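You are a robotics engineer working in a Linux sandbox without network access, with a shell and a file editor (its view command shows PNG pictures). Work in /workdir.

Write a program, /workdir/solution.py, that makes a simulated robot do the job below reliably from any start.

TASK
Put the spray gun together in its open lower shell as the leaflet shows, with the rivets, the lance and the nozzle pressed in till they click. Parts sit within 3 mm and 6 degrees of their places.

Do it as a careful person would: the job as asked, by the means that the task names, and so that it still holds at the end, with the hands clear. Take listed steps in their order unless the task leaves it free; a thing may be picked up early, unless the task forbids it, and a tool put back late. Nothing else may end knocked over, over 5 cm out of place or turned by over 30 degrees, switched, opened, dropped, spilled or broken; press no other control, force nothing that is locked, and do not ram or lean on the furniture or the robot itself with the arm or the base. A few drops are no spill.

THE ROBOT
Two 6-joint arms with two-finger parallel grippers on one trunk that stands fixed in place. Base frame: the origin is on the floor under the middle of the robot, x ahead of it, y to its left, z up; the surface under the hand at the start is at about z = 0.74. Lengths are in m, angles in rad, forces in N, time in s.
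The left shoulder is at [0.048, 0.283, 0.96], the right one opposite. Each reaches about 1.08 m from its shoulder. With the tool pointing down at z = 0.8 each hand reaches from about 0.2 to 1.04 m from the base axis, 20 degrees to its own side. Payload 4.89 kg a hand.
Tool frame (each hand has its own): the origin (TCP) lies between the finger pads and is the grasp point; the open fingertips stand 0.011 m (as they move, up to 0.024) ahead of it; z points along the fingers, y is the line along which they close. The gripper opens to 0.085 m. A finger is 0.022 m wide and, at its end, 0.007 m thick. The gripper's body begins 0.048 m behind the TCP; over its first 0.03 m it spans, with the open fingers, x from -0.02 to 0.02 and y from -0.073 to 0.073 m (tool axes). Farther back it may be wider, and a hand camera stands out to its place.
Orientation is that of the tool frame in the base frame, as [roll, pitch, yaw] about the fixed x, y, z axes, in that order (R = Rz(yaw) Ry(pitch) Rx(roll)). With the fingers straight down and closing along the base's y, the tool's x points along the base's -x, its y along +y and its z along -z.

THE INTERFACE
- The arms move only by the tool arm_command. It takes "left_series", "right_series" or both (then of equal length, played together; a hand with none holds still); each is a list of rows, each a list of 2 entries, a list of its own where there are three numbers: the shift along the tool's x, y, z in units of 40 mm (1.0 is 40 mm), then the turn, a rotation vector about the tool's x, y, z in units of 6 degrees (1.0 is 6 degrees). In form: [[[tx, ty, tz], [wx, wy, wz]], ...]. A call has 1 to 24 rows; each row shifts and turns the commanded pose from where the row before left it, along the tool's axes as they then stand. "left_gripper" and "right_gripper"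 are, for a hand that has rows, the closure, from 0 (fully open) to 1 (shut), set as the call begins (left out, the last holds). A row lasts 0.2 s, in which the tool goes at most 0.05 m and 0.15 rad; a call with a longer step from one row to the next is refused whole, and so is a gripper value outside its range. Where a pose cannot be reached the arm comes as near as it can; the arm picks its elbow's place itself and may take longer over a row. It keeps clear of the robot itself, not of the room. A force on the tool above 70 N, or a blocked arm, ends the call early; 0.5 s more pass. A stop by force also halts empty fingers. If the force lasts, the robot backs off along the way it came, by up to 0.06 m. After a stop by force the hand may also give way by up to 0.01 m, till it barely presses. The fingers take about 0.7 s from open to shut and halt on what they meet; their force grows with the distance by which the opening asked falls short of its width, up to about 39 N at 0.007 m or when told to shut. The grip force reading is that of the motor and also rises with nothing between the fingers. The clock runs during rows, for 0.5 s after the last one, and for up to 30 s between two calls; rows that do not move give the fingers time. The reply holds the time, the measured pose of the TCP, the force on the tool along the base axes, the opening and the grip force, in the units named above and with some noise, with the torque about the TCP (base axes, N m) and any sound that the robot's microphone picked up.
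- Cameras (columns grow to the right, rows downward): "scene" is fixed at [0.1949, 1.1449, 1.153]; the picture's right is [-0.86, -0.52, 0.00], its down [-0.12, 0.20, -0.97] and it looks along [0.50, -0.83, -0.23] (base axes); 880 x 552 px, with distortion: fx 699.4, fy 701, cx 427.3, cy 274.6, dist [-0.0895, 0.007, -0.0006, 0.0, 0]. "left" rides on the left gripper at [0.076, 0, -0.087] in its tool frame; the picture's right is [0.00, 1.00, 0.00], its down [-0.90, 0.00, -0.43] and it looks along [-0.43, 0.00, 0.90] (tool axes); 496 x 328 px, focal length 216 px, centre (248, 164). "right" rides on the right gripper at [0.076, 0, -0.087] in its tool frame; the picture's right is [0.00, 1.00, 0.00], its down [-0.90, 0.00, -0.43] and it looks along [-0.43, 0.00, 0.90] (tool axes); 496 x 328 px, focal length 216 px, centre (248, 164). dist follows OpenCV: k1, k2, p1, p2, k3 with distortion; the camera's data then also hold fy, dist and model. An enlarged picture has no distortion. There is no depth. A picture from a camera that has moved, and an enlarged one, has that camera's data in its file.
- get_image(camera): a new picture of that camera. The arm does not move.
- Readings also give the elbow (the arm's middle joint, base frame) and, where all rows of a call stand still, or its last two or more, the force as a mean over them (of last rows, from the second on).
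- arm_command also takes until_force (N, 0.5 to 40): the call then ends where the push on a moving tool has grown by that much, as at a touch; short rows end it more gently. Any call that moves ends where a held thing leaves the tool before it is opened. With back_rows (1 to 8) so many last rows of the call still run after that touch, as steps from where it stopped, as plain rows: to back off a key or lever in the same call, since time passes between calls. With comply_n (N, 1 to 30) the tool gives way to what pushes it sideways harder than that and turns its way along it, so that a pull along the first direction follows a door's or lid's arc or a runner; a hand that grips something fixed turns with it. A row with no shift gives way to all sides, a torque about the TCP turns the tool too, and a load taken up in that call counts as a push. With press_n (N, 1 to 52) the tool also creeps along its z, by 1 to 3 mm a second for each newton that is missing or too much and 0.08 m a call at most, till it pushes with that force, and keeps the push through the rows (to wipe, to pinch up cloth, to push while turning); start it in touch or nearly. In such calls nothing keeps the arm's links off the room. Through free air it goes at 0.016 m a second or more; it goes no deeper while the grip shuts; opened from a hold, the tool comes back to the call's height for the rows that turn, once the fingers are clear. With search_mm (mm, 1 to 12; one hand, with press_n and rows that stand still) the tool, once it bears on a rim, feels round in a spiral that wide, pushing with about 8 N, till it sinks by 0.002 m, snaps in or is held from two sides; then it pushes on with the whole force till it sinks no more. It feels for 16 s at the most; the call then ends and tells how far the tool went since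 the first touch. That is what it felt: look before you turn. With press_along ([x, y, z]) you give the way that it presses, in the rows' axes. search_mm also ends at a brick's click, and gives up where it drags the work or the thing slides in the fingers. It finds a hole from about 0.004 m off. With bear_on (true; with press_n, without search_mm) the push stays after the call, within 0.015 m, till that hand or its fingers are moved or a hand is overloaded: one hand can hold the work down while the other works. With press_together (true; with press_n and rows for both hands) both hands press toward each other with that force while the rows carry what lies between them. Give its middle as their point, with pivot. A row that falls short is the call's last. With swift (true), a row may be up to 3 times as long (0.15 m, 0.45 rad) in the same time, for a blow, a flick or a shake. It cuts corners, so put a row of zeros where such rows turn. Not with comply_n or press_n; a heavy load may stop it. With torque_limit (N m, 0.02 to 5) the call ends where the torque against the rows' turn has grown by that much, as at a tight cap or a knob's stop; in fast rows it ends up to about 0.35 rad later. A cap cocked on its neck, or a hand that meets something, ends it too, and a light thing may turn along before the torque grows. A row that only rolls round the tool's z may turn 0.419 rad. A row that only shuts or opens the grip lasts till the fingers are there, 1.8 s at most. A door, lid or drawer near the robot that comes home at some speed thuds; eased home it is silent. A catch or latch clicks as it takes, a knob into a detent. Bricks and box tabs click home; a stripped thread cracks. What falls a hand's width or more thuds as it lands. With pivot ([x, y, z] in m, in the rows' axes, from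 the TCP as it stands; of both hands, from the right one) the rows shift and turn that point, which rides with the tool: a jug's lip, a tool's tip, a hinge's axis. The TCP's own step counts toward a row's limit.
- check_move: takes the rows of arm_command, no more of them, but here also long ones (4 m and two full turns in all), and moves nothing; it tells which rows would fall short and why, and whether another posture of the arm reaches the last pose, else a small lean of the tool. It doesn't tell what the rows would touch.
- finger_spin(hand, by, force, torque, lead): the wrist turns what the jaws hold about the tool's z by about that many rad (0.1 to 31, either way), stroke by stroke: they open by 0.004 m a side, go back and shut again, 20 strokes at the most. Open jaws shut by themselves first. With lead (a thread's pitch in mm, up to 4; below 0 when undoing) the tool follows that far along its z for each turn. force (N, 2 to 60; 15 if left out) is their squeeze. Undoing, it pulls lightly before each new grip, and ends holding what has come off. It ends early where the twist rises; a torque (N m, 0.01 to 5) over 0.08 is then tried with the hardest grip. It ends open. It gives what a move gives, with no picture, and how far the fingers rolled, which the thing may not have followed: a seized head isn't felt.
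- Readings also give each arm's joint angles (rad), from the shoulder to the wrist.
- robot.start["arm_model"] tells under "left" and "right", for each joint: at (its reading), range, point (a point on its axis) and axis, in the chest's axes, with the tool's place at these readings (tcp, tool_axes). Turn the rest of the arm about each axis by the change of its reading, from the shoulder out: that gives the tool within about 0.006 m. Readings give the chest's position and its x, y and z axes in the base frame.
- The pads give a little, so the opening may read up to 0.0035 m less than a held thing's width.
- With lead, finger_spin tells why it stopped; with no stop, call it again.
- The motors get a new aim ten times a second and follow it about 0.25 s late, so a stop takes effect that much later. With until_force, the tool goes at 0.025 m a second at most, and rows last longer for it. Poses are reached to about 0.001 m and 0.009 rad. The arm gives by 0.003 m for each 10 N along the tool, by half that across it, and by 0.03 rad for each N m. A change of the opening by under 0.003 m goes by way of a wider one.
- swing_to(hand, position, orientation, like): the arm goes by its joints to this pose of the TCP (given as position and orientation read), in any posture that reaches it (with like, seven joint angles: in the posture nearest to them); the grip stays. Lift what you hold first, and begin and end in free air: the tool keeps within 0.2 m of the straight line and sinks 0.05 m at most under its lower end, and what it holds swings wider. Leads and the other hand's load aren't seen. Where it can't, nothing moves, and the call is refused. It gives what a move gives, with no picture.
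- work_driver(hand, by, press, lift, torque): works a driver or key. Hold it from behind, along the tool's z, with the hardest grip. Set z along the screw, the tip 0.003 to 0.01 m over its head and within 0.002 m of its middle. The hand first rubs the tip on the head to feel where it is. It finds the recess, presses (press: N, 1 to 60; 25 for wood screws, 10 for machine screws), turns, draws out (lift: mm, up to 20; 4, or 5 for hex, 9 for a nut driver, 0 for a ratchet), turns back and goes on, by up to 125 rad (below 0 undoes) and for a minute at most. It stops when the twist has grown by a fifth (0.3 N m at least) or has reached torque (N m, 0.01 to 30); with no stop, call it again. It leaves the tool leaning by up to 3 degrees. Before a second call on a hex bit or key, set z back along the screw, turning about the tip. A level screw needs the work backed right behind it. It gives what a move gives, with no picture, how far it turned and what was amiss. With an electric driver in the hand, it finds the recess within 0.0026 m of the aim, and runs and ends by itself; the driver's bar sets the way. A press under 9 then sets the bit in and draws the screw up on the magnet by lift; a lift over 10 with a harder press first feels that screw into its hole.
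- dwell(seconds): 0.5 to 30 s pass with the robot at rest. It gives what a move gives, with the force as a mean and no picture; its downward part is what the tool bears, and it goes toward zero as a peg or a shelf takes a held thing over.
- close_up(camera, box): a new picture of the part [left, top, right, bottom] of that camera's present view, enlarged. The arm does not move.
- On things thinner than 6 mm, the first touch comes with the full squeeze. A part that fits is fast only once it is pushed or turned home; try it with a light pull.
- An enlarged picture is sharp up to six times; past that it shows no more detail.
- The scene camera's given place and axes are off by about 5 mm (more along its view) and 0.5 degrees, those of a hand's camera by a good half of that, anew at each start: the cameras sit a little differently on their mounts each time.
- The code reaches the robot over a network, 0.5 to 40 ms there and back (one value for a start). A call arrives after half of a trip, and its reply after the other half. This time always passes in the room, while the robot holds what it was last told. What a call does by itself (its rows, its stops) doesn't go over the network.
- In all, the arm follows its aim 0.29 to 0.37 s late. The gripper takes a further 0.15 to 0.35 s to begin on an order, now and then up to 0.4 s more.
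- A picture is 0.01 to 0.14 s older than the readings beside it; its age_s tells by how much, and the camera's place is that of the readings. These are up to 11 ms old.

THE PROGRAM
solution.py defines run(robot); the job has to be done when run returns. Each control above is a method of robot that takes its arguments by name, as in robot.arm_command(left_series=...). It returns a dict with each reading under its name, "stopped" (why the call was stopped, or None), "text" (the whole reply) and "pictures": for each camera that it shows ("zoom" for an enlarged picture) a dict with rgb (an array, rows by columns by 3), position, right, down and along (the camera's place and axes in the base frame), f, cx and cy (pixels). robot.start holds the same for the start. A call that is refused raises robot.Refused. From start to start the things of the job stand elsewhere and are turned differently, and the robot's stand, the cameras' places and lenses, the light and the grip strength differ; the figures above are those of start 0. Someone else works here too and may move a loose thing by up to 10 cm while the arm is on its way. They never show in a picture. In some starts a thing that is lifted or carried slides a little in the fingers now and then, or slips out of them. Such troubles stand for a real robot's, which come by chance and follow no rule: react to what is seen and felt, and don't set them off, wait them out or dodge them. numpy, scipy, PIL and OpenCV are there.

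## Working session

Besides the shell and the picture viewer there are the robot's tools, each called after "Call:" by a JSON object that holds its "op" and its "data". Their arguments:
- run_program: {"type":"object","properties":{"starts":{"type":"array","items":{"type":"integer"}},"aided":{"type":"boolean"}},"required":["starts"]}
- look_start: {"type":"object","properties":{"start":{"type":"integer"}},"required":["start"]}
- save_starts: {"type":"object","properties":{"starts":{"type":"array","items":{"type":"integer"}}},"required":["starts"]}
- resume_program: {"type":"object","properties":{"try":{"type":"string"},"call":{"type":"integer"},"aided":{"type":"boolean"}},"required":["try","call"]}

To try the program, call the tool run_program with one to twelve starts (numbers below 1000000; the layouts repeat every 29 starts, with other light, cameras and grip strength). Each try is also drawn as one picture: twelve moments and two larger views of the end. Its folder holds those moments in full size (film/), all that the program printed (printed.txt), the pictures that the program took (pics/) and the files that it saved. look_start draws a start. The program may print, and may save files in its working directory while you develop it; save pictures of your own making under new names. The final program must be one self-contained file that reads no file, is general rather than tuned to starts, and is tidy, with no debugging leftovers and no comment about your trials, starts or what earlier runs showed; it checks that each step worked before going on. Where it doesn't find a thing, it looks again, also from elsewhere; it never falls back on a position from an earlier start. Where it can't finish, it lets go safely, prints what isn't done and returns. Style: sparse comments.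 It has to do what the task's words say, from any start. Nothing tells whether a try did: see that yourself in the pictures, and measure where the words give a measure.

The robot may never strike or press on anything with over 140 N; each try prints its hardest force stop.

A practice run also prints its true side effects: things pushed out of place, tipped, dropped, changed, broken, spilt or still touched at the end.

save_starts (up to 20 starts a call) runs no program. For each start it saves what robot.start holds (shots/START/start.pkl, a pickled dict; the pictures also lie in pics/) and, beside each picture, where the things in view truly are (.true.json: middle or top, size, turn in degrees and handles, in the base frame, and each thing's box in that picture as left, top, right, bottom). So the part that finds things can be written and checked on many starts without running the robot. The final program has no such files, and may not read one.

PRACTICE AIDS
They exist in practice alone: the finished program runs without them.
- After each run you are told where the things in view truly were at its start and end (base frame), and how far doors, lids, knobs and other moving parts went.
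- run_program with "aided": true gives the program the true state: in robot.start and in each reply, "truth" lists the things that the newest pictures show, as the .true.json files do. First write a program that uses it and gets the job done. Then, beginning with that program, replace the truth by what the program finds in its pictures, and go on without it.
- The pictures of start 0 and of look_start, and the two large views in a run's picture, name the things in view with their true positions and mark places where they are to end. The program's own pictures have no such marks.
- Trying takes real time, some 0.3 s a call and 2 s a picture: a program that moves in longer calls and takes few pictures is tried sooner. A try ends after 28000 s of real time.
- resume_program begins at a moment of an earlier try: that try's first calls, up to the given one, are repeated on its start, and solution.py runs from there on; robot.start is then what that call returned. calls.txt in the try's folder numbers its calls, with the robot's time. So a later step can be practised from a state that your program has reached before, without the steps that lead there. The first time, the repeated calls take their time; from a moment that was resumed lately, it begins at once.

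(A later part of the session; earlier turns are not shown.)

Call:
{"op": "run_program", "data": {"starts": [1,3,14,23], "aided": true}}

```text
start 1: the program crashed; ended at 316 s after 241 calls; force stops 0; side effects: none; picture: runs/021_start1/film.png
truly, at the start (base frame, m): lower gun shell middle [0.815, 0.02, 0.754], turned -102.0 degrees; gun valve pipe middle [0.769, 0.322, 0.751], turned 97.0 degrees; gun trigger middle [0.683, 0.18, 0.75], turned -99.0 degrees; trigger lock middle [0.791, 0.324, 0.75], turned -113.0 degrees; top gun shell middle [0.768, -0.231, 0.748], turned -89.0 degrees; push rivet middle [0.93, -0.137, 0.76], turned 180.0 degrees; push rivet middle [0.93, -0.173, 0.76], turned 180.0 degrees; push rivet middle [0.93, -0.209, 0.76], turned 180.0 degrees; push rivet middle [0.93, -0.245, 0.76], turned 180.0 degrees; push rivet middle [0.93, -0.281, 0.76], turned 180.0 degrees; short lance middle [0.665, 0.048, 0.751], turned 20.0 degrees; lance nozzle middle [0.93, -0.338, 0.773], turned -167.0 degrees; black lead middle [0.693, -0.436, 0.743]; black plug middle [0.78, -0.415, 0.746], turned -90.0 degrees; black plug middle [0.78, -0.457, 0.746], turned -90.0 degrees; red lead middle [0.697, -0.53, 0.743]
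truly, at the end (base frame, m): lower gun shell middle [0.745, 0.05, 0.754], turned 90.0 degrees; gun valve pipe middle [0.769, 0.036, 0.756], turned -22.0 degrees; gun trigger middle [0.747, 0.061, 0.754], turned 92.0 degrees; trigger lock middle [0.809, 0.105, 0.755], turned 90.0 degrees; top gun shell middle [0.745, 0.05, 0.764], turned 90.0 degrees; push rivet middle [0.93, -0.137, 0.76], turned 180.0 degrees; push rivet middle [0.93, -0.173, 0.76], turned 180.0 degrees; push rivet middle [0.93, -0.209, 0.76], turned 180.0 degrees; push rivet middle [0.93, -0.245, 0.76], turned 180.0 degrees; push rivet middle [0.93, -0.281, 0.76], turned 180.0 degrees; short lance middle [0.684, -0.256, 0.751], turned 153.0 degrees; lance nozzle middle [0.93, -0.338, 0.773], turned -167.0 degrees; black plug middle [0.78, -0.415, 0.746], turned -90.0 degrees; black lead middle [0.693, -0.436, 0.743]; black plug middle [0.78, -0.457, 0.746], turned -90.0 degrees; red plug middle [0.784, -0.509, 0.746], turned -90.0 degrees
the rivet 1 is not where it was; trying again
Traceback (most recent call last):
  File "solution.py", line 1117, in persist
    return action()
  File "solution.py", line 1151, in action
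    held = self.take(arm, part, holds, self.gun.T @ joint.seat)
  File "solution.py", line 1052, in take
    raise Mishap(f'the {part.name} is not where it was')
<run_path>.Mishap: the rivet 1 is not where it was

During handling of the above exception, another exception occurred:

Traceback (most recent call last):
  File "solution.py", line 1399, in run
    getattr(c, name)()
    ~~~~~~~~~~~~~~~~^^
  File "solution.py", line 1247, in fit_rivets
    self.fit_rivet(rivet, HOLES[k])
    ~~~~~~~~~~~~~~^^^^^^^^^^^^^^^^^
  File "solution.py", line 1242, in fit_rivet
    self.lay_in(arm, rivet, holds, joint)
    ~~~~~~~~~~~^^^^^^^^^^^^^^^^^^^^^^^^^^
  File "solution.py", line 1156, in lay_in
    self.persist(arm, part, action)
    ~~~~~~~~~~~~^^^^^^^^^^^^^^^^^^^
  File "solution.py", line 1124, in persist
    self.find(arm, part, here=False)
    ~~~~~~~~~^^^^^^^^^^^^^^^^^^^^^^^
  File "solution.py", line 933, in find
    if self.spot(arm, part, others):
       ~~~~~~~~~^^^^^^^^^^^^^^^^^^^
  File "solution.py", line 909, in spot
    for likeness, T in sightings(arm.picture(), part.shape, height, others):
                       ~~~~~~~~~^^^^^^^^^^^^^^^^^^^^^^^^^^^^^^^^^^^^^^^^^^^
  File "solution.py", line 594, in sightings
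    size = len(next(iter(weights.values())))
               ~~~~^^^^^^^^^^^^^^^^^^^^^^^^
StopIteration

start 3: the program crashed; ended at 364 s after 252 calls; force stops 0; side effects: none; picture: runs/021_start3/film.png
truly, at the start (base frame, m): lower gun shell middle [0.898, 0.009, 0.754], turned -92.0 degrees; gun valve pipe middle [0.818, 0.294, 0.751], turned 106.0 degrees; gun trigger middle [0.824, 0.259, 0.75], turned -54.0 degrees; trigger lock middle [0.636, 0.326, 0.75], turned -121.0 degrees; top gun shell middle [0.722, -0.269, 0.748], turned -86.0 degrees; push rivet middle [0.93, -0.137, 0.76], turned 180.0 degrees; push rivet middle [0.93, -0.173, 0.76], turned 180.0 degrees; push rivet middle [0.93, -0.209, 0.76], turned 180.0 degrees; push rivet middle [0.93, -0.245, 0.76], turned 180.0 degrees; push rivet middle [0.93, -0.281, 0.76], turned 180.0 degrees; short lance middle [0.667, 0.013, 0.751], turned -14.0 degrees; lance nozzle middle [0.93, -0.338, 0.773], turned -167.0 degrees; black lead middle [0.693, -0.436, 0.743]; black plug middle [0.78, -0.415, 0.746], turned -90.0 degrees; black plug middle [0.78, -0.457, 0.746], turned -90.0 degrees; red lead middle [0.697, -0.53, 0.743]
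truly, at the end (base frame, m): lower gun shell middle [0.744, 0.049, 0.754], turned 90.0 degrees; gun valve pipe middle [0.767, 0.035, 0.756], turned -23.0 degrees; gun trigger middle [0.745, 0.061, 0.754], turned 93.0 degrees; trigger lock middle [0.807, 0.105, 0.755], turned 90.0 degrees; top gun shell middle [0.744, 0.049, 0.764], turned 90.0 degrees; push rivet middle [0.751, 0.105, 0.762], turned -179.0 degrees; push rivet middle [0.93, -0.173, 0.76], turned 180.0 degrees; push rivet middle [0.93, -0.209, 0.76], turned 180.0 degrees; push rivet middle [0.93, -0.245, 0.76], turned 180.0 degrees; push rivet middle [0.93, -0.281, 0.76], turned 180.0 degrees; short lance middle [0.685, -0.25, 0.751], turned -165.0 degrees; lance nozzle middle [0.93, -0.338, 0.773], turned -167.0 degrees; black plug middle [0.78, -0.415, 0.746], turned -90.0 degrees; black lead middle [0.693, -0.436, 0.743]; black plug middle [0.78, -0.457, 0.746], turned -90.0 degrees; red plug middle [0.784, -0.509, 0.746], turned -90.0 degrees
the rivet 2 is not where it was; trying again
Traceback (most recent call last):
  File "solution.py", line 1117, in persist
    return action()
  File "solution.py", line 1151, in action
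    held = self.take(arm, part, holds, self.gun.T @ joint.seat)
  File "solution.py", line 1052, in take
    raise Mishap(f'the {part.name} is not where it was')
<run_path>.Mishap: the rivet 2 is not where it was

During handling of the above exception, another exception occurred:

Traceback (most recent call last):
  File "solution.py", line 1399, in run
    getattr(c, name)()
    ~~~~~~~~~~~~~~~~^^
  File "solution.py", line 1247, in fit_rivets
    self.fit_rivet(rivet, HOLES[k])
    ~~~~~~~~~~~~~~^^^^^^^^^^^^^^^^^
  File "solution.py", line 1242, in fit_rivet
    self.lay_in(arm, rivet, holds, joint)
    ~~~~~~~~~~~^^^^^^^^^^^^^^^^^^^^^^^^^^
  File "solution.py", line 1156, in lay_in
    self.persist(arm, part, action)
    ~~~~~~~~~~~~^^^^^^^^^^^^^^^^^^^
  File "solution.py", line 1124, in persist
    self.find(arm, part, here=False)
    ~~~~~~~~~^^^^^^^^^^^^^^^^^^^^^^^
  File "solution.py", line 933, in find
    if self.spot(arm, part, others):
       ~~~~~~~~~^^^^^^^^^^^^^^^^^^^
  File "solution.py", line 909, in spot
    for likeness, T in sightings(arm.picture(), part.shape, height, others):
                       ~~~~~~~~~^^^^^^^^^^^^^^^^^^^^^^^^^^^^^^^^^^^^^^^^^^^
  File "solution.py", line 594, in sightings
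    size = len(next(iter(weights.values())))
               ~~~~^^^^^^^^^^^^^^^^^^^^^^^^
StopIteration

start 14: the program crashed; ended at 294 s after 210 calls; force stops 0; side effects: none; picture: runs/021_start14/film.png
truly, at the start (base frame, m): lower gun shell middle [0.892, 0.019, 0.754], turned -78.0 degrees; gun valve pipe middle [0.731, 0.297, 0.751], turned 99.0 degrees; gun trigger middle [0.671, 0.151, 0.75], turned -96.0 degrees; trigger lock middle [0.667, 0.26, 0.75], turned -72.0 degrees; top gun shell middle [0.748, -0.258, 0.748], turned -94.0 degrees; push rivet middle [0.93, -0.137, 0.76], turned 180.0 degrees; push rivet middle [0.93, -0.173, 0.76], turned 180.0 degrees; push rivet middle [0.93, -0.209, 0.76], turned 180.0 degrees; push rivet middle [0.93, -0.245, 0.76], turned 180.0 degrees; push rivet middle [0.93, -0.281, 0.76], turned 180.0 degrees; short lance middle [0.704, 0.0, 0.751], turned 9.0 degrees; lance nozzle middle [0.93, -0.338, 0.773], turned -167.0 degrees; black lead middle [0.693, -0.436, 0.743]
truly, at the end (base frame, m): lower gun shell middle [0.747, 0.049, 0.754], turned 90.0 degrees; gun valve pipe middle [0.77, 0.035, 0.756], turned -22.0 degrees; gun trigger middle [0.748, 0.059, 0.754], turned 92.0 degrees; trigger lock middle [0.81, 0.105, 0.755], turned 90.0 degrees; top gun shell middle [0.747, 0.049, 0.764], turned 90.0 degrees; push rivet middle [0.93, -0.137, 0.76], turned 180.0 degrees; push rivet middle [0.93, -0.173, 0.76], turned 180.0 degrees; push rivet middle [0.93, -0.209, 0.76], turned 180.0 degrees; push rivet middle [0.93, -0.245, 0.76], turned 180.0 degrees; push rivet middle [0.93, -0.281, 0.76], turned 180.0 degrees; short lance middle [0.686, -0.251, 0.751], turned -165.0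 degrees; lance nozzle middle [0.93, -0.338, 0.773], turned -167.0 degrees; black plug middle [0.78, -0.415, 0.746], turned -90.0 degrees; black lead middle [0.693, -0.436, 0.743]; black plug middle [0.78, -0.457, 0.746], turned -90.0 degrees; red plug middle [0.784, -0.509, 0.746], turned -90.0 degrees
the rivet 1 is not where it was; trying again
Traceback (most recent call last):
  File "solution.py", line 1117, in persist
    return action()
  File "solution.py", line 1151, in action
    held = self.take(arm, part, holds, self.gun.T @ joint.seat)
  File "solution.py", line 1052, in take
    raise Mishap(f'the {part.name} is not where it was')
<run_path>.Mishap: the rivet 1 is not where it was

During handling of the above exception, another exception occurred:

Traceback (most recent call last):
  File "solution.py", line 1399, in run
    getattr(c, name)()
    ~~~~~~~~~~~~~~~~^^
  File "solution.py", line 1247, in fit_rivets
    self.fit_rivet(rivet, HOLES[k])
    ~~~~~~~~~~~~~~^^^^^^^^^^^^^^^^^
  File "solution.py", line 1242, in fit_rivet
    self.lay_in(arm, rivet, holds, joint)
    ~~~~~~~~~~~^^^^^^^^^^^^^^^^^^^^^^^^^^
  File "solution.py", line 1156, in lay_in
    self.persist(arm, part, action)
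    ~~~~~~~~~~~~^^^^^^^^^^^^^^^^^^^
  File "solution.py", line 1124, in persist
    self.find(arm, part, here=False)
    ~~~~~~~~~^^^^^^^^^^^^^^^^^^^^^^^
  File "solution.py", line 933, in find
    if self.spot(arm, part, others):
       ~~~~~~~~~^^^^^^^^^^^^^^^^^^^
  File "solution.py", line 909, in spot
    for likeness, T in sightings(arm.picture(), part.shape, height, others):
                       ~~~~~~~~~^^^^^^^^^^^^^^^^^^^^^^^^^^^^^^^^^^^^^^^^^^^
  File "solution.py", line 594, in sightings
    size = len(next(iter(weights.values())))
               ~~~~^^^^^^^^^^^^^^^^^^^^^^^^
StopIteration

start 23: the program ran to its end; ended at 63 s after 65 calls; force stops 0; side effects: gn valve is still touched; picture: runs/021_start23/film.png
truly, at the start (base frame, m): lower gun shell middle [0.844, 0.035, 0.754], turned -77.0 degrees; gun valve pipe middle [0.854, 0.325, 0.751], turned 119.0 degrees; gun trigger middle [0.699, 0.279, 0.75], turned -124.0 degrees; trigger lock middle [0.663, 0.406, 0.75], turned -102.0 degrees; top gun shell middle [0.729, -0.256, 0.748], turned -86.0 degrees; push rivet middle [0.93, -0.137, 0.76], turned 180.0 degrees; push rivet middle [0.93, -0.173, 0.76], turned 180.0 degrees; push rivet middle [0.93, -0.209, 0.76], turned 180.0 degrees; push rivet middle [0.93, -0.245, 0.76], turned 180.0 degrees; push rivet middle [0.93, -0.281, 0.76], turned 180.0 degrees; short lance middle [0.655, 0.089, 0.751], turned 30.0 degrees; lance nozzle middle [0.93, -0.338, 0.773], turned -167.0 degrees; black lead middle [0.693, -0.436, 0.743]; black plug middle [0.78, -0.415, 0.746], turned -90.0 degrees; black plug middle [0.78, -0.457, 0.746], turned -90.0 degrees; red lead middle [0.697, -0.53, 0.743]
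truly, at the end (base frame, m): lower gun shell middle [0.836, -0.072, 0.754], turned -39.0 degrees; gun valve pipe middle [0.818, 0.045, 0.778], turned -67.0 degrees; gun trigger middle [0.699, 0.279, 0.75], turned -124.0 degrees; trigger lock middle [0.663, 0.406, 0.75], turned -102.0 degrees; top gun shell middle [0.722, -0.266, 0.748], turned -85.0 degrees; push rivet middle [0.93, -0.137, 0.76], turned 180.0 degrees; push rivet middle [0.93, -0.173, 0.76], turned 180.0 degrees; push rivet middle [0.93, -0.209, 0.76], turned 180.0 degrees; push rivet middle [0.93, -0.245, 0.76], turned 180.0 degrees; push rivet middle [0.93, -0.281, 0.76], turned 180.0 degrees; short lance middle [0.655, 0.089, 0.751], turned 30.0 degrees; lance nozzle middle [0.93, -0.338, 0.773], turned -167.0 degrees; spray gun leaflet middle [1.16, 0.156, 0.873], turned -86.0 degrees; black lead middle [0.693, -0.436, 0.743]; black plug middle [0.78, -0.415, 0.746], turned -90.0 degrees; red lead middle [0.697, -0.53, 0.743]
the gun is not where it was; trying again
trouble the gun is not where it was
```

```bash
cd /workdir && ls && wc -l dev/* && cat mk.sh lg.sh sh.py rs.py
```

```text
__pycache__
dev
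lg.sh
mk.sh
pics
rs.py
runs
sh.py
shots
solution.py
start0
tab.py
    59 dev/ba.py
    60 dev/ba2.py
    65 dev/base0.py
    13 dev/e1.py
    89 dev/e10.py
    11 dev/e2.py
    42 dev/e3.py
    29 dev/e4.py
    21 dev/e5.py
    15 dev/e6.py
    94 dev/e7.py
    20 dev/e8.py
    14 dev/e9.py
    13 dev/e_res.py
    54 dev/lib.py
     1 dev/mount0.pkl
    91 dev/p0_head.py
    93 dev/p1_shape.py
   123 dev/p2_parts.py
   219 dev/p3_fit.py
    88 dev/p4_find.py
   167 dev/p5_arm.py
   532 dev/p6_job.py
   309 dev/p6_old.py
     7 dev/poses0.pkl
    68 dev/refine.py
    69 dev/tools.py
    79 dev/x_dev.py
  2445 total
#!/bin/bash
cd /workdir/dev; cat p0_head.py p1_shape.py p2_parts.py p3_fit.py $( [ -f p4_find.py ] && echo p4_find.py ) p5_arm.py "$@" > ../solution.py; python3 -m py_compile ../solution.py
#!/bin/bash
# lg.sh run [from] [to] : notes plus calls with options/sounds
f=$(ls -d /workdir/runs/$1*/ | head -1)log.txt
awk -v a=${2:-0} -v b=${3:-99999} -v all=${ALL:-0} '/^#/{n=substr($1,2)+0} n>=a&&n<=b{ if($0!~/^#/){print n":"$0} else if(all||$0~/until|press|heard|reach|stopped|gripper.: 1/) print}' $f | sed -e 's/np.float64//g' -e "s/the force on the tool changed by as much as was asked; the commanded pose now lies on the row's line.*along it/TOUCH/" | cut -c1-${W:-210}
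#!/usr/bin/env python3
# sh.py RUN from to [cols] [scale] : sheet of the program's pictures
import sys
exec(open('/workdir/dev/lib.py').read())
V,L,d=loadrun(sys.argv[1])
if ',' in sys.argv[2]: ns=[int(x) for x in sys.argv[2].split(',') if x]; rest=sys.argv[3:]
else: ns=[n for n in sorted(V) if int(sys.argv[2])<=n<=int(sys.argv[3])]; rest=sys.argv[4:]
cols=int(rest[0]) if rest else 4; k=float(rest[1]) if len(rest)>1 else 0.8
print(ns); tl.sheet([V[n].rgb for n in ns],cols,'s1.png',0.7,k,ns)
#!/usr/bin/env python3
# rs.py RUN CHECKPOINT step1 step2 ... : writes dev/e_res.py that resumes from a checkpoint
import sys, pickle, glob, base64
run, name, *steps = sys.argv[1:]
d = pickle.load(open(glob.glob(f'/workdir/runs/{run}*/views.pkl')[0], 'rb'))
st = d['states'][name]
import numpy as np
def plain(x):
    if isinstance(x, np.ndarray): return 'np.array(%r, %r)' % (x.tolist(), str(x.dtype))
    if isinstance(x, dict): return '{' + ', '.join('%r: %s' % (k, plain(v)) for k, v in x.items()) + '}'
    if isinstance(x, (tuple, list)): return '[' + ', '.join(plain(v) for v in x) + ']'
    if isinstance(x, np.generic): return repr(x.item())
    return repr(x)
open('/workdir/dev/e_res.py', 'w').write(f'''
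def run(robot):
    c = Job(Spy(robot))
    restore(c, {plain(st)})
    try:
        for name in {steps!r}:
            (getattr(c, name) if hasattr(c, name) else lambda: globals()[name](c))()
            checkpoint(c, name)
    except (Trouble, Mishap) as e:
        print('trouble', e)
        note('TROUBLE', e)
    finally:
        dump(states=STATES)
''')
print('resume', glob.glob(f'/workdir/runs/{run}*')[0].split('/')[-1], st['n'])
```

```bash
cd /workdir && cat dev/p6_job.py
```

```text
# ---------------------------------------------------------------- the work cell

def spread(x, y, z, roll, pitch, yaw):
    return np.maximum([x * MM, y * MM, z * MM, roll * DEG, pitch * DEG, yaw * DEG], 1e-5)


FIXED = spread(0, 0, 0, 0, 0, 0)
ON_TABLE = spread(10, 10, 0, 0, 0, 10)
NUDGED = spread(2, 2, 0, 0, 0, 1)
SEATED = spread(3, 3, 0.1, 0.3, 0.3, 6)
IN_HAND = spread(1.5, 0.3, 1.5, 0.5, 3, 0.5)
NARROW = (4, 2, 1, 0.6, 0.6)
WIDE = (10, 5, 2.5, 1.2, 0.7)
EASE = 0.4
PARKED = {'left': shift(0.56, 0.36, 0.98) @ DOWN, 'right': shift(0.58, -0.36, 0.98) @ DOWN}
LOOKOUTS = {'left': [(0.76, 0.05), (0.74, 0.27), (0.66, 0.14), (0.8, 0.2), (0.7, 0.42)],
            'right': [(0.77, -0.2), (0.74, -0.04), (0.66, -0.15), (0.8, -0.3)]}


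class Part(Body):
    """rest: the height of its origin on the table; width: where it is gripped; spots: what to enlarge (all mm)."""

    def __init__(self, name, shape, rest, width, spots=None, sure=0.5):
        super().__init__(shape, None)
        self.name, self.rest, self.width, self.sure = name, rest * MM, width * MM, sure
        self.spots = [shape.corners] if spots is None else [ball(*spot) for spot in spots]
        self.seat = None


def ball(x, y, z, radius):
    return (np.array([x, y, z]) + radius * np.r_[np.eye(3), -np.eye(3)]) * MM


def hold(point, yaw, tip, width, pitch=0, roll=0):
    """A tool pose in a part's frame (mm, degrees), with the fingertips this far beyond the point."""
    reach = tip * MM - finger_reach(width * MM)
    return at_mm(*point) @ rz(yaw * DEG) @ ry(-pitch * DEG) @ rx(roll * DEG) @ DOWN @ shift(z=reach)


def leaning_holds(point, yaw, width, pitches):
    """Holds whose lowest fingertip corner is level with the point."""
    return [hold(point, yaw, -11 * abs(np.tan(pitch * DEG)), width, pitch) for pitch in pitches]


def viewpoint(arm, point, distance, yaw, lean=0):
    """A tool pose, leaning no more than it must, that has the point in the clear part of the picture."""
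    for extra in range(0, 45, 5):
        T = rz(yaw * DEG) @ ry(-(lean + extra) * DEG) @ DOWN
        T[:3, 3] = point - apply(T @ arm.lens.mount, distance * unit((0, -0.3, 1)))
        if arm.kinematics.ease(T) > EASE:
            break
    return T


class Relief:
    """How high things stand on the table, widened by a margin."""

    def __init__(self, bodies, table):
        self.grid = np.full([int((BENCH[i + 1] - BENCH[i]) / CELL) for i in (2, 0)], table, np.float32)
        outlines = [apply(body.T, face[0]) for body in bodies for face in body.shape.faces]
        for outline in sorted(outlines, key=lambda points: points[:, 2].max()):
            cv2.fillPoly(self.grid, [self.cells(outline)], max(outline[:, 2].max(), table))
        self.grid = cv2.dilate(self.grid, cv2.getStructuringElement(cv2.MORPH_ELLIPSE, (11, 11)))

    def cells(self, points):
        return np.int32(np.clip((points[:, :2] - BENCH[::2]) / CELL, 0, np.array(self.grid.shape[::-1]) - 1))

    def lift(self, points):
        """How far these points must rise to pass over it."""
        i, j = self.cells(points).T
        return max((self.grid[j, i] + 0.007 - points[:, 2]).max(), 0)


class Cell:
    """What is known of the table, and the ways to look at and handle the things on it."""

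    def __init__(self, robot):
        self.robot, self.latest = robot, robot.start
        self.left, self.right = Arm(self, 'left'), Arm(self, 'right')
        self.table, self.snaps = 0.74, 0
        shell_spots = [(-55, 60, 16, 55), (45, 55, 16, 50), (75, -45, 16, 50), (-20, -50, 16, 45)]
        self.gun = Part('lower shell', lower_shell(), 0, 45.5, shell_spots)
        self.top = Part('top shell', top_shell(), 0, 45.5, shell_spots)
        self.pipe = Part('valve pipe', pipe(), 11, 10, [(10, -5, 0, 30), (-155, 0, 0, 28), (56, -164, 0, 28)], 0.35)
        self.lock = Part('trigger lock', lock(), 0, 8.9)
        self.trigger = Part('trigger', trigger(), 0, 10.6, [(2, -20, 12, 30), (8, -80, 12, 30)])
        self.lance = Part('lance', lance(), 11.5, 25, [(-62, 0, 0, 36), (62, 0, 0, 36)], 0.4)
        self.nozzle = Part('nozzle', nozzle(), 11, 21.9, sure=0.4)
        self.rivets = [Part(f'rivet {i + 1}', rivet(), 6, 12.6, sure=0.35) for i in range(5)]
        self.rack = Part('rivet rack', rack(True), 0, 0, [(-70, 0, 20, 60), (70, 0, 20, 60)], 0.4)
        self.parts = [self.gun, self.top, self.pipe, self.lock, self.trigger, self.lance, self.nozzle, self.rack,
                      *self.rivets]

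    # -------- seeing

    def others(self, *but):
        for part in self.parts:
            if part.seat is not None:
                part.T = self.gun.T @ part.seat
        return [part for part in self.parts if part.T is not None and part not in but]

    def close_ups(self, arm, part, spots=None):
        """Enlarged pictures of those of the part's spots that the camera can see."""
        views = []
        for spot in part.spots if spots is None else spots:
            points = apply(part.T, spot)
            seen = apply(inv(arm.tool @ arm.lens.mount), points)
            if ((abs(seen[:, :2]) * FOCAL < seen[:, 2:] * [WIDTH / 2, HEIGHT / 2]).all(1)).any():
                views.append(arm.picture(points))
        return views

    def measure(self, arm, part, freedom=ON_TABLE):
        """Refits the part from where the arm stands; keeps the old pose if it isn't seen near there."""
        old, views = part.T, self.close_ups(arm, part)
        for reach in (NARROW, WIDE):
            score, = fit(views, [(part, freedom)], self.others(part), reach)
            note('measure', part.name, round(score, 2), fmt(part.T), tw(inv(old) @ part.T))
            if score > part.sure:
                return True
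            part.T = old
        return False

    def spot(self, arm, part, others):
        """Looks for the part in the whole picture, and tries the likeliest places in close-ups."""
        height, old = self.table + part.rest, part.T
        best, views, viewed = (0, None), [], None
        for likeness, T in sightings(arm.picture(), part.shape, height, others):
            middle = apply(T, part.shape.middle)
            if likeness < 0.3 or (best[0] > part.sure and norm(middle - viewed) > 0.02):
                break
            part.T = T
            if viewed is None or norm(middle - viewed) > 0.02 or len(part.spots) > 2:
                viewed = middle
                views = [arm.picture(middle + 1.1 * (apply(T, part.shape.corners) - middle))]
            score, = fit(views, [(part, ON_TABLE)], others, WIDE)
            note('spot', part.name, round(likeness, 2), round(score, 2), fmt(part.T))
            best = max(best, (score, part.T), key=lambda entry: entry[0])
        part.T = best[1] if best[0] > part.sure else old
        return best[0] > part.sure

    def find(self, arm, part, here=True):
        """Finds a part that lies on the table, from here or else from one lookout after another."""
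        if here and self.spot(arm, part, self.others(part)):
            return
        places = LOOKOUTS[arm.name]
        if part.T is not None:
            places = sorted(places, key=lambda place: norm(place - part.T[:2, 3]))
        for others in (self.others(part), []):
            for x, y in places:
                arm.travel(shift(x, y, self.table + 0.32) @ DOWN, opening=0.085)
                if self.spot(arm, part, others):
                    return
        raise Trouble(f'the {part.name} was not found')

    def relocate_gun(self, arm):
        gun, old = self.gun, self.gun.T
        others = [part for part in self.others(gun) if part.seat is None]
        score, = fit([arm.picture()], [(gun, ON_TABLE)], others, (20,) + WIDE)
        note('relocate', round(score, 2), fmt(gun.T))
        if score < gun.sure:
            gun.T = old
            if not self.spot(arm, gun, others):
                raise Mishap('the gun is not where it was')

    def calibrate(self, arm, shell, stations, height):
        """Finds how the camera sits on the hand from several views of a shell."""
        halves = [np.c_[box(-115, 115, y, y + 100), [16] * 4] * MM for y in (-95, -5)]
        for _ in range(3):
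            groups = []
            for yaw, lean in stations:
                arm.travel(viewpoint(arm, apply(shell.T, shell.shape.middle), 0.26, yaw, lean))
                groups.append([arm.picture(apply(shell.T, half)) for half in halves])
            others = self.others(shell)
            fit(sum(groups, []), [(shell, spread(10, 10, height, 0, 0, 5))], others, WIDE + (0.6,), [arm.lens])
            scores = [fit(group, [(shell, FIXED)], others, (0.7,))[0] for group in groups]
            note('calibrate', arm.name, np.round(scores, 2), fmt(shell.T), tw(inv(CAMERA) @ arm.lens.mount))
            if min(scores) > 0.55:
                return
            arm.lens.mount = CAMERA.copy()
            self.find(arm, shell, here=False)
        raise Trouble(f'the {arm.name} camera could not be calibrated')

    def survey(self):
        left, right = self.left, self.right
        left.travel(PARKED['left'])
        right.travel(shift(*LOOKOUTS['right'][0], 1.06) @ DOWN)
        balance(right.picture())
        self.find(right, self.top)
        self.find(right, self.rack)
        self.calibrate(right, self.top, [(70, 12), (15, 30), (-45, 15), (0, 0)], 3)
        self.table = self.rack.T[2, 3] = self.top.T[2, 3]
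        self.measure(right, self.rack)
        self.rack.shape = rack(False)
        self.nozzle.T = self.rack.T @ at_mm(*RACK_NOZZLE)
        for part, place in zip(self.rivets, RACK_RIVETS):
            part.T = pose(apply(self.rack.T, np.array(place) * MM))
        right.travel(PARKED['right'])
        left.travel(shift(*LOOKOUTS['left'][0], 1.06) @ DOWN)
        balance(left.picture())
        self.find(left, self.gun)
        self.find(left, self.lance)
        self.calibrate(left, self.gun, [(20, 15), (-30, 32), (-20, 0), (-85, 15)], 0.2)
        self.gun.T[2, 3] = self.table
        left.travel(shift(*LOOKOUTS['left'][1], 1.06) @ DOWN)
        for part in (self.pipe, self.trigger, self.lock):
            self.find(left, part)

    def sight(self, arm, part, held, joint):
        """Measures the held part and its host in the same pictures; returns the part's pose in the tool frame."""
        host, old = joint.host, joint.host.T
        part.T, part.pivot = arm.tool @ held, inv(held)
        views = self.close_ups(arm, part, joint.spots) + self.close_ups(arm, host, joint.host_spots)
        tool, others = views[0].tool, self.others(part, host, joint.behind)
        for reach, slack in ((NARROW, 1), (WIDE, 4)):
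            part.T, host.T = tool @ held, old
            scores = fit(views, [(part, IN_HAND * [slack, 1, slack, 1, slack, 1]), (host, NUDGED * slack)], others, reach)
            note('sight', part.name, np.round(scores, 2), 'in hand', tw(inv(tool) @ part.T @ inv(held)), 'host', tw(inv(old) @ host.T))
            if min(scores) > 0.45:
                break
        part.pivot = np.eye(4)
        if scores[1] < 0.45:
            host.T = old
            if host is not self.gun:
                raise Mishap(f'the {host.name} is not where it was')
            self.relocate_gun(arm)
        if scores[0] < 0.3:
            raise Mishap(f'the {part.name} is not seen in the hand')
        return inv(arm.tool) @ part.T

    def seated(self, arm, part, seat):
        """Whether the part lies in this seat in the gun."""
        part.seat, part.T = None, self.gun.T @ seat
        views = self.close_ups(arm, part) + [arm.picture(apply(self.gun.T, self.gun.shape.corners))]
        scores = fit(views, [(part, SEATED), (self.gun, NUDGED)], self.others(part, self.gun), NARROW)
        miss = norm(apply(part.T, part.shape.middle) - apply(self.gun.T @ seat, part.shape.middle))
        note('seated', part.name, np.round(scores, 2), tw(inv(self.gun.T @ seat) @ part.T), round(miss * 1000, 1))
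        if scores[0] > part.sure and miss < 3 * MM and gap(self.gun.T @ seat, part.T)[1] < 4 * DEG:
            part.seat = inv(self.gun.T) @ part.T
        return part.seat is not None

    # -------- handling

    def finger_room(self, tool, opening, bodies):
        """How near the fingers come to these bodies or to the table."""
        reach, outer = finger_reach(opening), opening / 2 + 0.0075
        p = apply(inv(tool), np.concatenate([apply(body.T, body.shape.dots) for body in bodies]))
        outside = np.c_[abs(p[:, 0]) - 0.011, abs(abs(p[:, 1]) - opening / 2 - 0.005) - 0.005, p[:, 2] - reach]
        tips = apply(tool, np.c_[box(-0.011, 0.011, -outer, outer), [reach] * 4])
        return min(norm(np.maximum(outside, 0), axis=1).min(), tips[:, 2].min() - self.table + 0.001)

    def choose(self, arm, part, holds, goal):
        """The first of the holds that has reach and finger room, or else the least bad."""
        others, costs = self.others(part), []
        for grasp in holds:
            poses = [part.T @ grasp, above(part.T @ grasp, 0.04), above(goal @ grasp, 0.035)]
            ease = min(arm.kinematics.ease(T) for T in poses)
            room = self.finger_room(poses[0], part.width + 0.008, others)
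            costs.append(max(EASE - ease, 0) + 60 * max(0.002 - room, 0))
            if costs[-1] == 0:
                break
        note('choose', part.name, len(costs), np.round(costs, 2))
        return holds[int(np.argmin(costs))]

    def take(self, arm, part, holds, goal):
        """Grips the part where it lies; returns its pose in the tool frame."""
        part.seat = None
        grasp = self.choose(arm, part, holds, goal)
        arm.travel(part.T @ grasp @ shift(z=-0.085), opening=0.085)
        if not self.measure(arm, part):
            raise Mishap(f'the {part.name} is not where it was')
        target, others = part.T @ grasp, self.others(part)
        for opening in part.width + np.array([0.016, 0.012, 0.008]):
            if self.finger_room(target, opening, others) > 0.002:
                break
        arm.move(target @ shift(z=-0.03), step=0.02, opening=opening, rest=3)
        arm.settle(target @ shift(z=-0.03), 1.2 * MM, tries=2)
        if not arm.move(arm.aim @ shift(z=0.03), step=0.005, until_force=5, rest=3):
            arm.grip(0)
            if abs(arm.opening - part.width) < 0.003:
                arm.load = arm.opening
                off = to_twist(inv(arm.tool) @ part.T @ grasp)
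                note('off', tw(from_twist(off)))
                return from_twist(off * [1, 0, 1, 0, 1, 0]) @ inv(grasp)
            arm.grip(opening)
        arm.move(target @ shift(z=-0.06))
        raise Mishap(f'the {part.name} was not gripped')

    def carry(self, arm, part, held, goal):
        """Takes the held part to this pose, low over whatever lies on the way."""
        relief = Relief(self.others(part), self.table)
        points = np.r_[apply(held, part.shape.dots), finger_shape(part.width).dots]
        stops = waypoints([arm.aim, *arm.kinematics.route(arm.aim, goal @ inv(held))], 0.015)
        lifts = maximum_filter1d([relief.lift(apply(T, points)) for T in stops], 3)
        note('carry', part.name, np.round(lifts * 1000).astype(int).tolist())
        if lifts[0] > 0.003:
            arm.move(above(stops[0], lifts[0]), step=0.005)
        arm.reach(*map(above, stops[1:], lifts[1:]), stops[-1], step=0.02)

    def release(self, arm):
        arm.grip(arm.opening + 0.008)
        arm.move(arm.aim @ shift(z=-0.025), step=0.008)
        arm.move(arm.aim @ shift(z=-0.05), step=0.02, opening=0.085, rest=4)

    def set_down(self, arm):
        arm.move(above(arm.aim, -0.012), step=0.003, until_force=3)
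        self.release(arm)

    def insert(self, arm, part, held, joint):
        """Brings the held part in line with its seat and leads it in; returns its pose in the tool frame."""
        host, way = joint.host, np.array(joint.way)
        outside = shift(*-way * joint.clear) @ joint.seat
        self.carry(arm, part, held, host.T @ outside)
        for across in DITHER:
            for _ in range(3):
                held = self.sight(arm, part, held, joint)
                hover = host.T @ shift(*np.insert(across, abs(way).argmax(), 0) * MM) @ outside @ inv(held)
                miss, twist = gap(arm.tool @ held, hover @ held)
                if miss < 3 * MM and twist < 2 * DEG:
                    break
                self.carry(arm, part, held, hover @ held)
            arm.settle(hover, 0.5 * MM, apply(held, joint.key))
            stroke = host.T[:3, :3] @ way * (joint.clear + 0.002)
            arm.move(shift(*stroke) @ arm.aim, step=0.003, until_force=joint.force, rest=2)
            rest = (host.T @ joint.seat - arm.tool @ held)[:3, 3] @ unit(stroke)
            note('in', part.name, round(rest * 1000, 1), tw(inv(host.T @ joint.seat) @ arm.tool @ held))
            if rest < joint.near:
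                return held
            arm.move(hover, step=0.005, rest=3)
        raise Mishap(f'the {part.name} does not go in')

    def persist(self, arm, part, action):
        """Tries an action on a part again after each mishap."""
        for _ in range(6):
            try:
                return action()
            except Mishap as mishap:
                print(f'{mishap}; trying again')
                note('MISHAP', mishap)
                if arm.load is not None:
                    raise Trouble(str(mishap))
                arm.picture()
                self.find(arm, part, here=False)
        raise Trouble(f'the {part.name} could not be handled')


DITHER = np.array([(0, 0), (0, 0), (0.7, 0.7), (-0.7, -0.7), (0.8, -0.8), (-0.8, 0.8), (0, 1.8), (0, -1.8)])


class Joint:
    """How a part goes into its seat in a host. clear: how far out it is lined up; near: how close counts as in;
    key: its leading point (all mm); behind: the part whose model the host stands in for."""

    def __init__(self, host, seat, clear, spots=None, host_spots=None, key=(0, 0, 0), near=2.5, force=6,
                 way=(0, 0, -1), behind=None):
        self.host, self.seat, self.spots, self.host_spots = host, seat, spots, host_spots
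        self.clear, self.near, self.key = clear * MM, near * MM, np.array(key) * MM
        self.force, self.way, self.behind = force, way, behind


# ---------------------------------------------------------------- the job

GUN_PLACE = (0.745, 0.05)
LANCE_PLACE = (0.685, -0.25)


class Job(Cell):
    def lay_in(self, arm, part, holds, joint):
        def action():
            held = self.take(arm, part, holds, self.gun.T @ joint.seat)
            self.insert(arm, part, held, joint)
            self.release(arm)
            if not self.seated(arm, part, joint.seat):
                raise Trouble(f'the {part.name} is not in its seat')
        self.persist(arm, part, action)

    def fit_pipe(self):
        holds = [hold((x, 0, 0), 0, 7 - 0.15 * roll, 10, roll=roll) for roll in (0, 8, 15, 22, 28) for x in (-58, -72, -86)]
        joint = Joint(self.gun, at_mm(*PIPE_SEAT), 22, [ball(15, 0, 0, 25), ball(-150, 0, 0, 22), ball(56, -164, 0, 25)],
                      [ball(-85, 40, 16, 45), ball(-40, -50, 16, 45)])
        self.lay_in(self.left, self.pipe, holds, joint)

    def fit_lock(self):
        holds = leaning_holds((-20, 0, 11), 180, 8.9, (0, -10, -20)) + leaning_holds((-20, 0, 11), 0, 8.9, (0, 10, 20))
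        joint = Joint(self.gun, at_mm(*LOCK_PIN, 5.5), 27, None, [ball(75, -60, 16, 45)])
        self.lay_in(self.left, self.lock, holds, joint)

    def fit_trigger(self):
        holds = leaning_holds((4.8, -45, 11), 100.9, 10.6, (0, 10, 18, 25))
        joint = Joint(self.gun, at_mm(*TRIGGER_PIN, 5.5), 27, None, [ball(0, 50, 16, 50), ball(10, -60, 16, 55)])
        self.lay_in(self.left, self.trigger, holds, joint)

    def fit_top(self):
        self.left.travel(PARKED['left'])
        holds = leaning_holds((63.6, 12, 3), 102.4, 45.5, (0, 10, 18, 25))
        joint = Joint(self.gun, at_mm(0, 0, SHELL_HEIGHT), 17, None, [])
        self.right.travel(self.gun.T @ self.choose(self.right, self.top, holds, self.gun.T @ joint.seat) @ shift(z=-0.085))
        if not self.measure(self.right, self.gun):
            self.relocate_gun(self.right)
        self.lay_in(self.right, self.top, holds, joint)
        self.parts.remove(self.top)
        self.gun.name, self.gun.shape = 'gun', top_shell(2 * SHELL_HEIGHT)

    def park_lance(self):
        arm, lance = self.right, self.lance
        goal = shift(*LANCE_PLACE, self.table + lance.rest) @ rz(90 * DEG)

        def action():
            held = self.take(arm, lance, [hold((0, 0, 0), yaw, 7, 26.4) for yaw in (0, 180)], goal)
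            self.carry(arm, lance, held, above(pose(goal[:3, 3], lance.T[:3, :3]), 0.007))
            self.carry(arm, lance, held, above(goal, 0.007))
            lance.T = goal
            self.set_down(arm)
            if not self.measure(arm, lance):
                raise Mishap('the lance did not stay put')
        self.persist(arm, lance, action)

    def slide_gun(self, goal):
        arm, gun = self.left, self.gun

        def action():
            held = self.take(arm, gun, leaning_holds((71.5, -24, 5), 102.4, 45.5, (0, 10, 18, 25)), goal)
            arm.reach(*(between(arm.tool @ held, goal, k / 20) @ inv(held) for k in range(1, 21)), step=0.008)
            gun.T = goal
            self.release(arm)
            if not self.measure(arm, gun):
                raise Mishap('the gun did not follow')
        self.persist(arm, gun, action)

    def turn_gun(self):
        """Brings the gun near and turns its muzzle to the right, where the rest of the parts are."""
        self.park_lance()
        self.right.travel(PARKED['right'])
        for yaw in (-95, 90):
            self.slide_gun(shift(*GUN_PLACE, self.table) @ rz(yaw * DEG))
        self.left.travel(PARKED['left'])

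    def press_rivet(self, arm, rivet, seat):
        home = frame(apply(self.gun.T @ seat, (0, 0, 5.9 * MM)), -UP, arm.tool[:3, 0]) @ shift(z=-finger_reach(0))
        arm.move(above(home, 0.03), opening=0, rest=5)
        arm.reach(above(home, 0.012), step=0.008)
        for force in (12, 25):
            arm.move(above(home, -0.004 - force * 0.0005), step=0.002, until_force=force)
            rest = arm.tool[2, 3] - home[2, 3]
            note('pressed', round(rest * 1000, 1), self.snaps)
            if self.snaps:
                break
        arm.move(above(home, 0.02), step=0.005)
        arm.reach(above(home, 0.06), opening=0.085)
        if not self.snaps or rest > 1.5 * MM:
            raise Trouble(f'{rivet.name} did not click')
        rivet.seat = seat

    def fit_rivet(self, rivet, hole):
        arm = self.right
        seat = at_mm(*hole, 2 * SHELL_HEIGHT) @ rz(-heading(self.gun.T))
        holds = [hold((0, 0, 3), 0, 4, 12.6, pitch) for pitch in (0, 8, 15, 22)]
        joint = Joint(self.gun, above(seat, 0.002), 28, [ball(0, 0, -10, 18)], [ball(*hole, 32, 12), ball(*hole, 32, 70)],
                      key=(0, 0, -26), near=6, force=3)
        self.snaps = 0
        self.lay_in(arm, rivet, holds, joint)
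        self.press_rivet(arm, rivet, seat)

    def fit_rivets(self):
        for rivet, k in zip(self.rivets, (3, 2, 4, 0, 1)):
            self.fit_rivet(rivet, HOLES[k])

    def steady_gun(self):
        self.right.travel(PARKED['right'])
        self.gun.width = 0.0515
        self.persist(self.left, self.gun,
                     lambda: self.take(self.left, self.gun, [hold((-27, 63, 8), 180, -3, 51.5, 15)], self.gun.T))

    def plug_in(self, part, holds, behind, mouth, shoulder):
        """Pushes a part into the coupler whose mouth is at this x of the part behind it, and tries it with a pull."""
        arm = self.right
        socket = Part('coupler', coupler(Shape(), 0).done(), 0, 0, [(12, 0, 0, 18)])
        tip = shoulder + PLUG_LENGTH
        joint = Joint(socket, at_mm(-shoulder, 0), PLUG_LENGTH + 5, [ball(tip - 12, 0, 0, 18), ball(max(tip - 65, -5), 0, 0, 25)],
                      key=(tip, 0, 0), near=5, way=(1, 0, 0), behind=behind)

        def action():
            socket.T = self.gun.T @ behind.seat @ at_mm(mouth, 0)
            held = self.take(arm, part, holds, socket.T @ joint.seat)
            self.snaps = 0
            held = self.insert(arm, part, held, joint)
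            home = socket.T @ joint.seat @ inv(held)
            for depth in (0.005, 0.009, 0.014, 0.02):
                if not self.snaps:
                    arm.move(shift(*socket.T[:3, 0] * depth) @ home, step=0.002, until_force=20, rest=1)
            arm.move(home, step=0.003, rest=2)
            fast = arm.move(shift(*socket.T[:3, 0] * -0.012) @ home, step=0.002, until_force=4)
            note('pulled', fast is not None, self.snaps, tw(inv(socket.T @ joint.seat) @ arm.tool @ held))
            if not (fast and self.snaps):
                raise Mishap(f'the {part.name} did not click')
            part.T = arm.tool @ held
            self.release(arm)
            self.measure(arm, part, NUDGED)
            part.seat = inv(self.gun.T) @ part.T
            note('seat', fmt(part.seat))
        self.persist(arm, part, action)

    def fit_lance(self):
        self.steady_gun()
        self.plug_in(self.lance, [hold((28, 0, 0), 180, 7, 26.4)], self.pipe, -177.7, 79.8)

    def fit_nozzle(self):
        self.plug_in(self.nozzle, [hold((-10.5, 0, 0), 180, 6, 21.9)], self.lance, -96, 0.5)
        self.right.travel(PARKED['right'])
        self.release(self.left)

    def straighten_trigger(self):
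        """The trigger swings as the gun is handled: pinches it back to the middle of its play."""
        arm, seat = self.left, at_mm(*TRIGGER_PIN, 5.5)
        grasp = seat @ hold((10.3, -74, 9), -82.6, 0, 10.6)
        for _ in range(4):
            arm.travel(self.gun.T @ grasp @ shift(z=-0.085), opening=0.085)
            if not self.measure(arm, self.gun):
                self.relocate_gun(arm)
            self.seated(arm, self.trigger, seat)
            if abs(heading(inv(self.gun.T) @ self.trigger.T)) < 0.8 * DEG:
                return
            target = self.gun.T @ grasp
            arm.move(target @ shift(z=-0.03), step=0.02, opening=0.032, rest=3)
            if not arm.move(target, step=0.005, until_force=5, rest=3):
                arm.settle(target)
                arm.grip(0.009)
            self.release(arm)

    def finish(self):
        self.straighten_trigger()
        self.left.travel(PARKED['left'])
```

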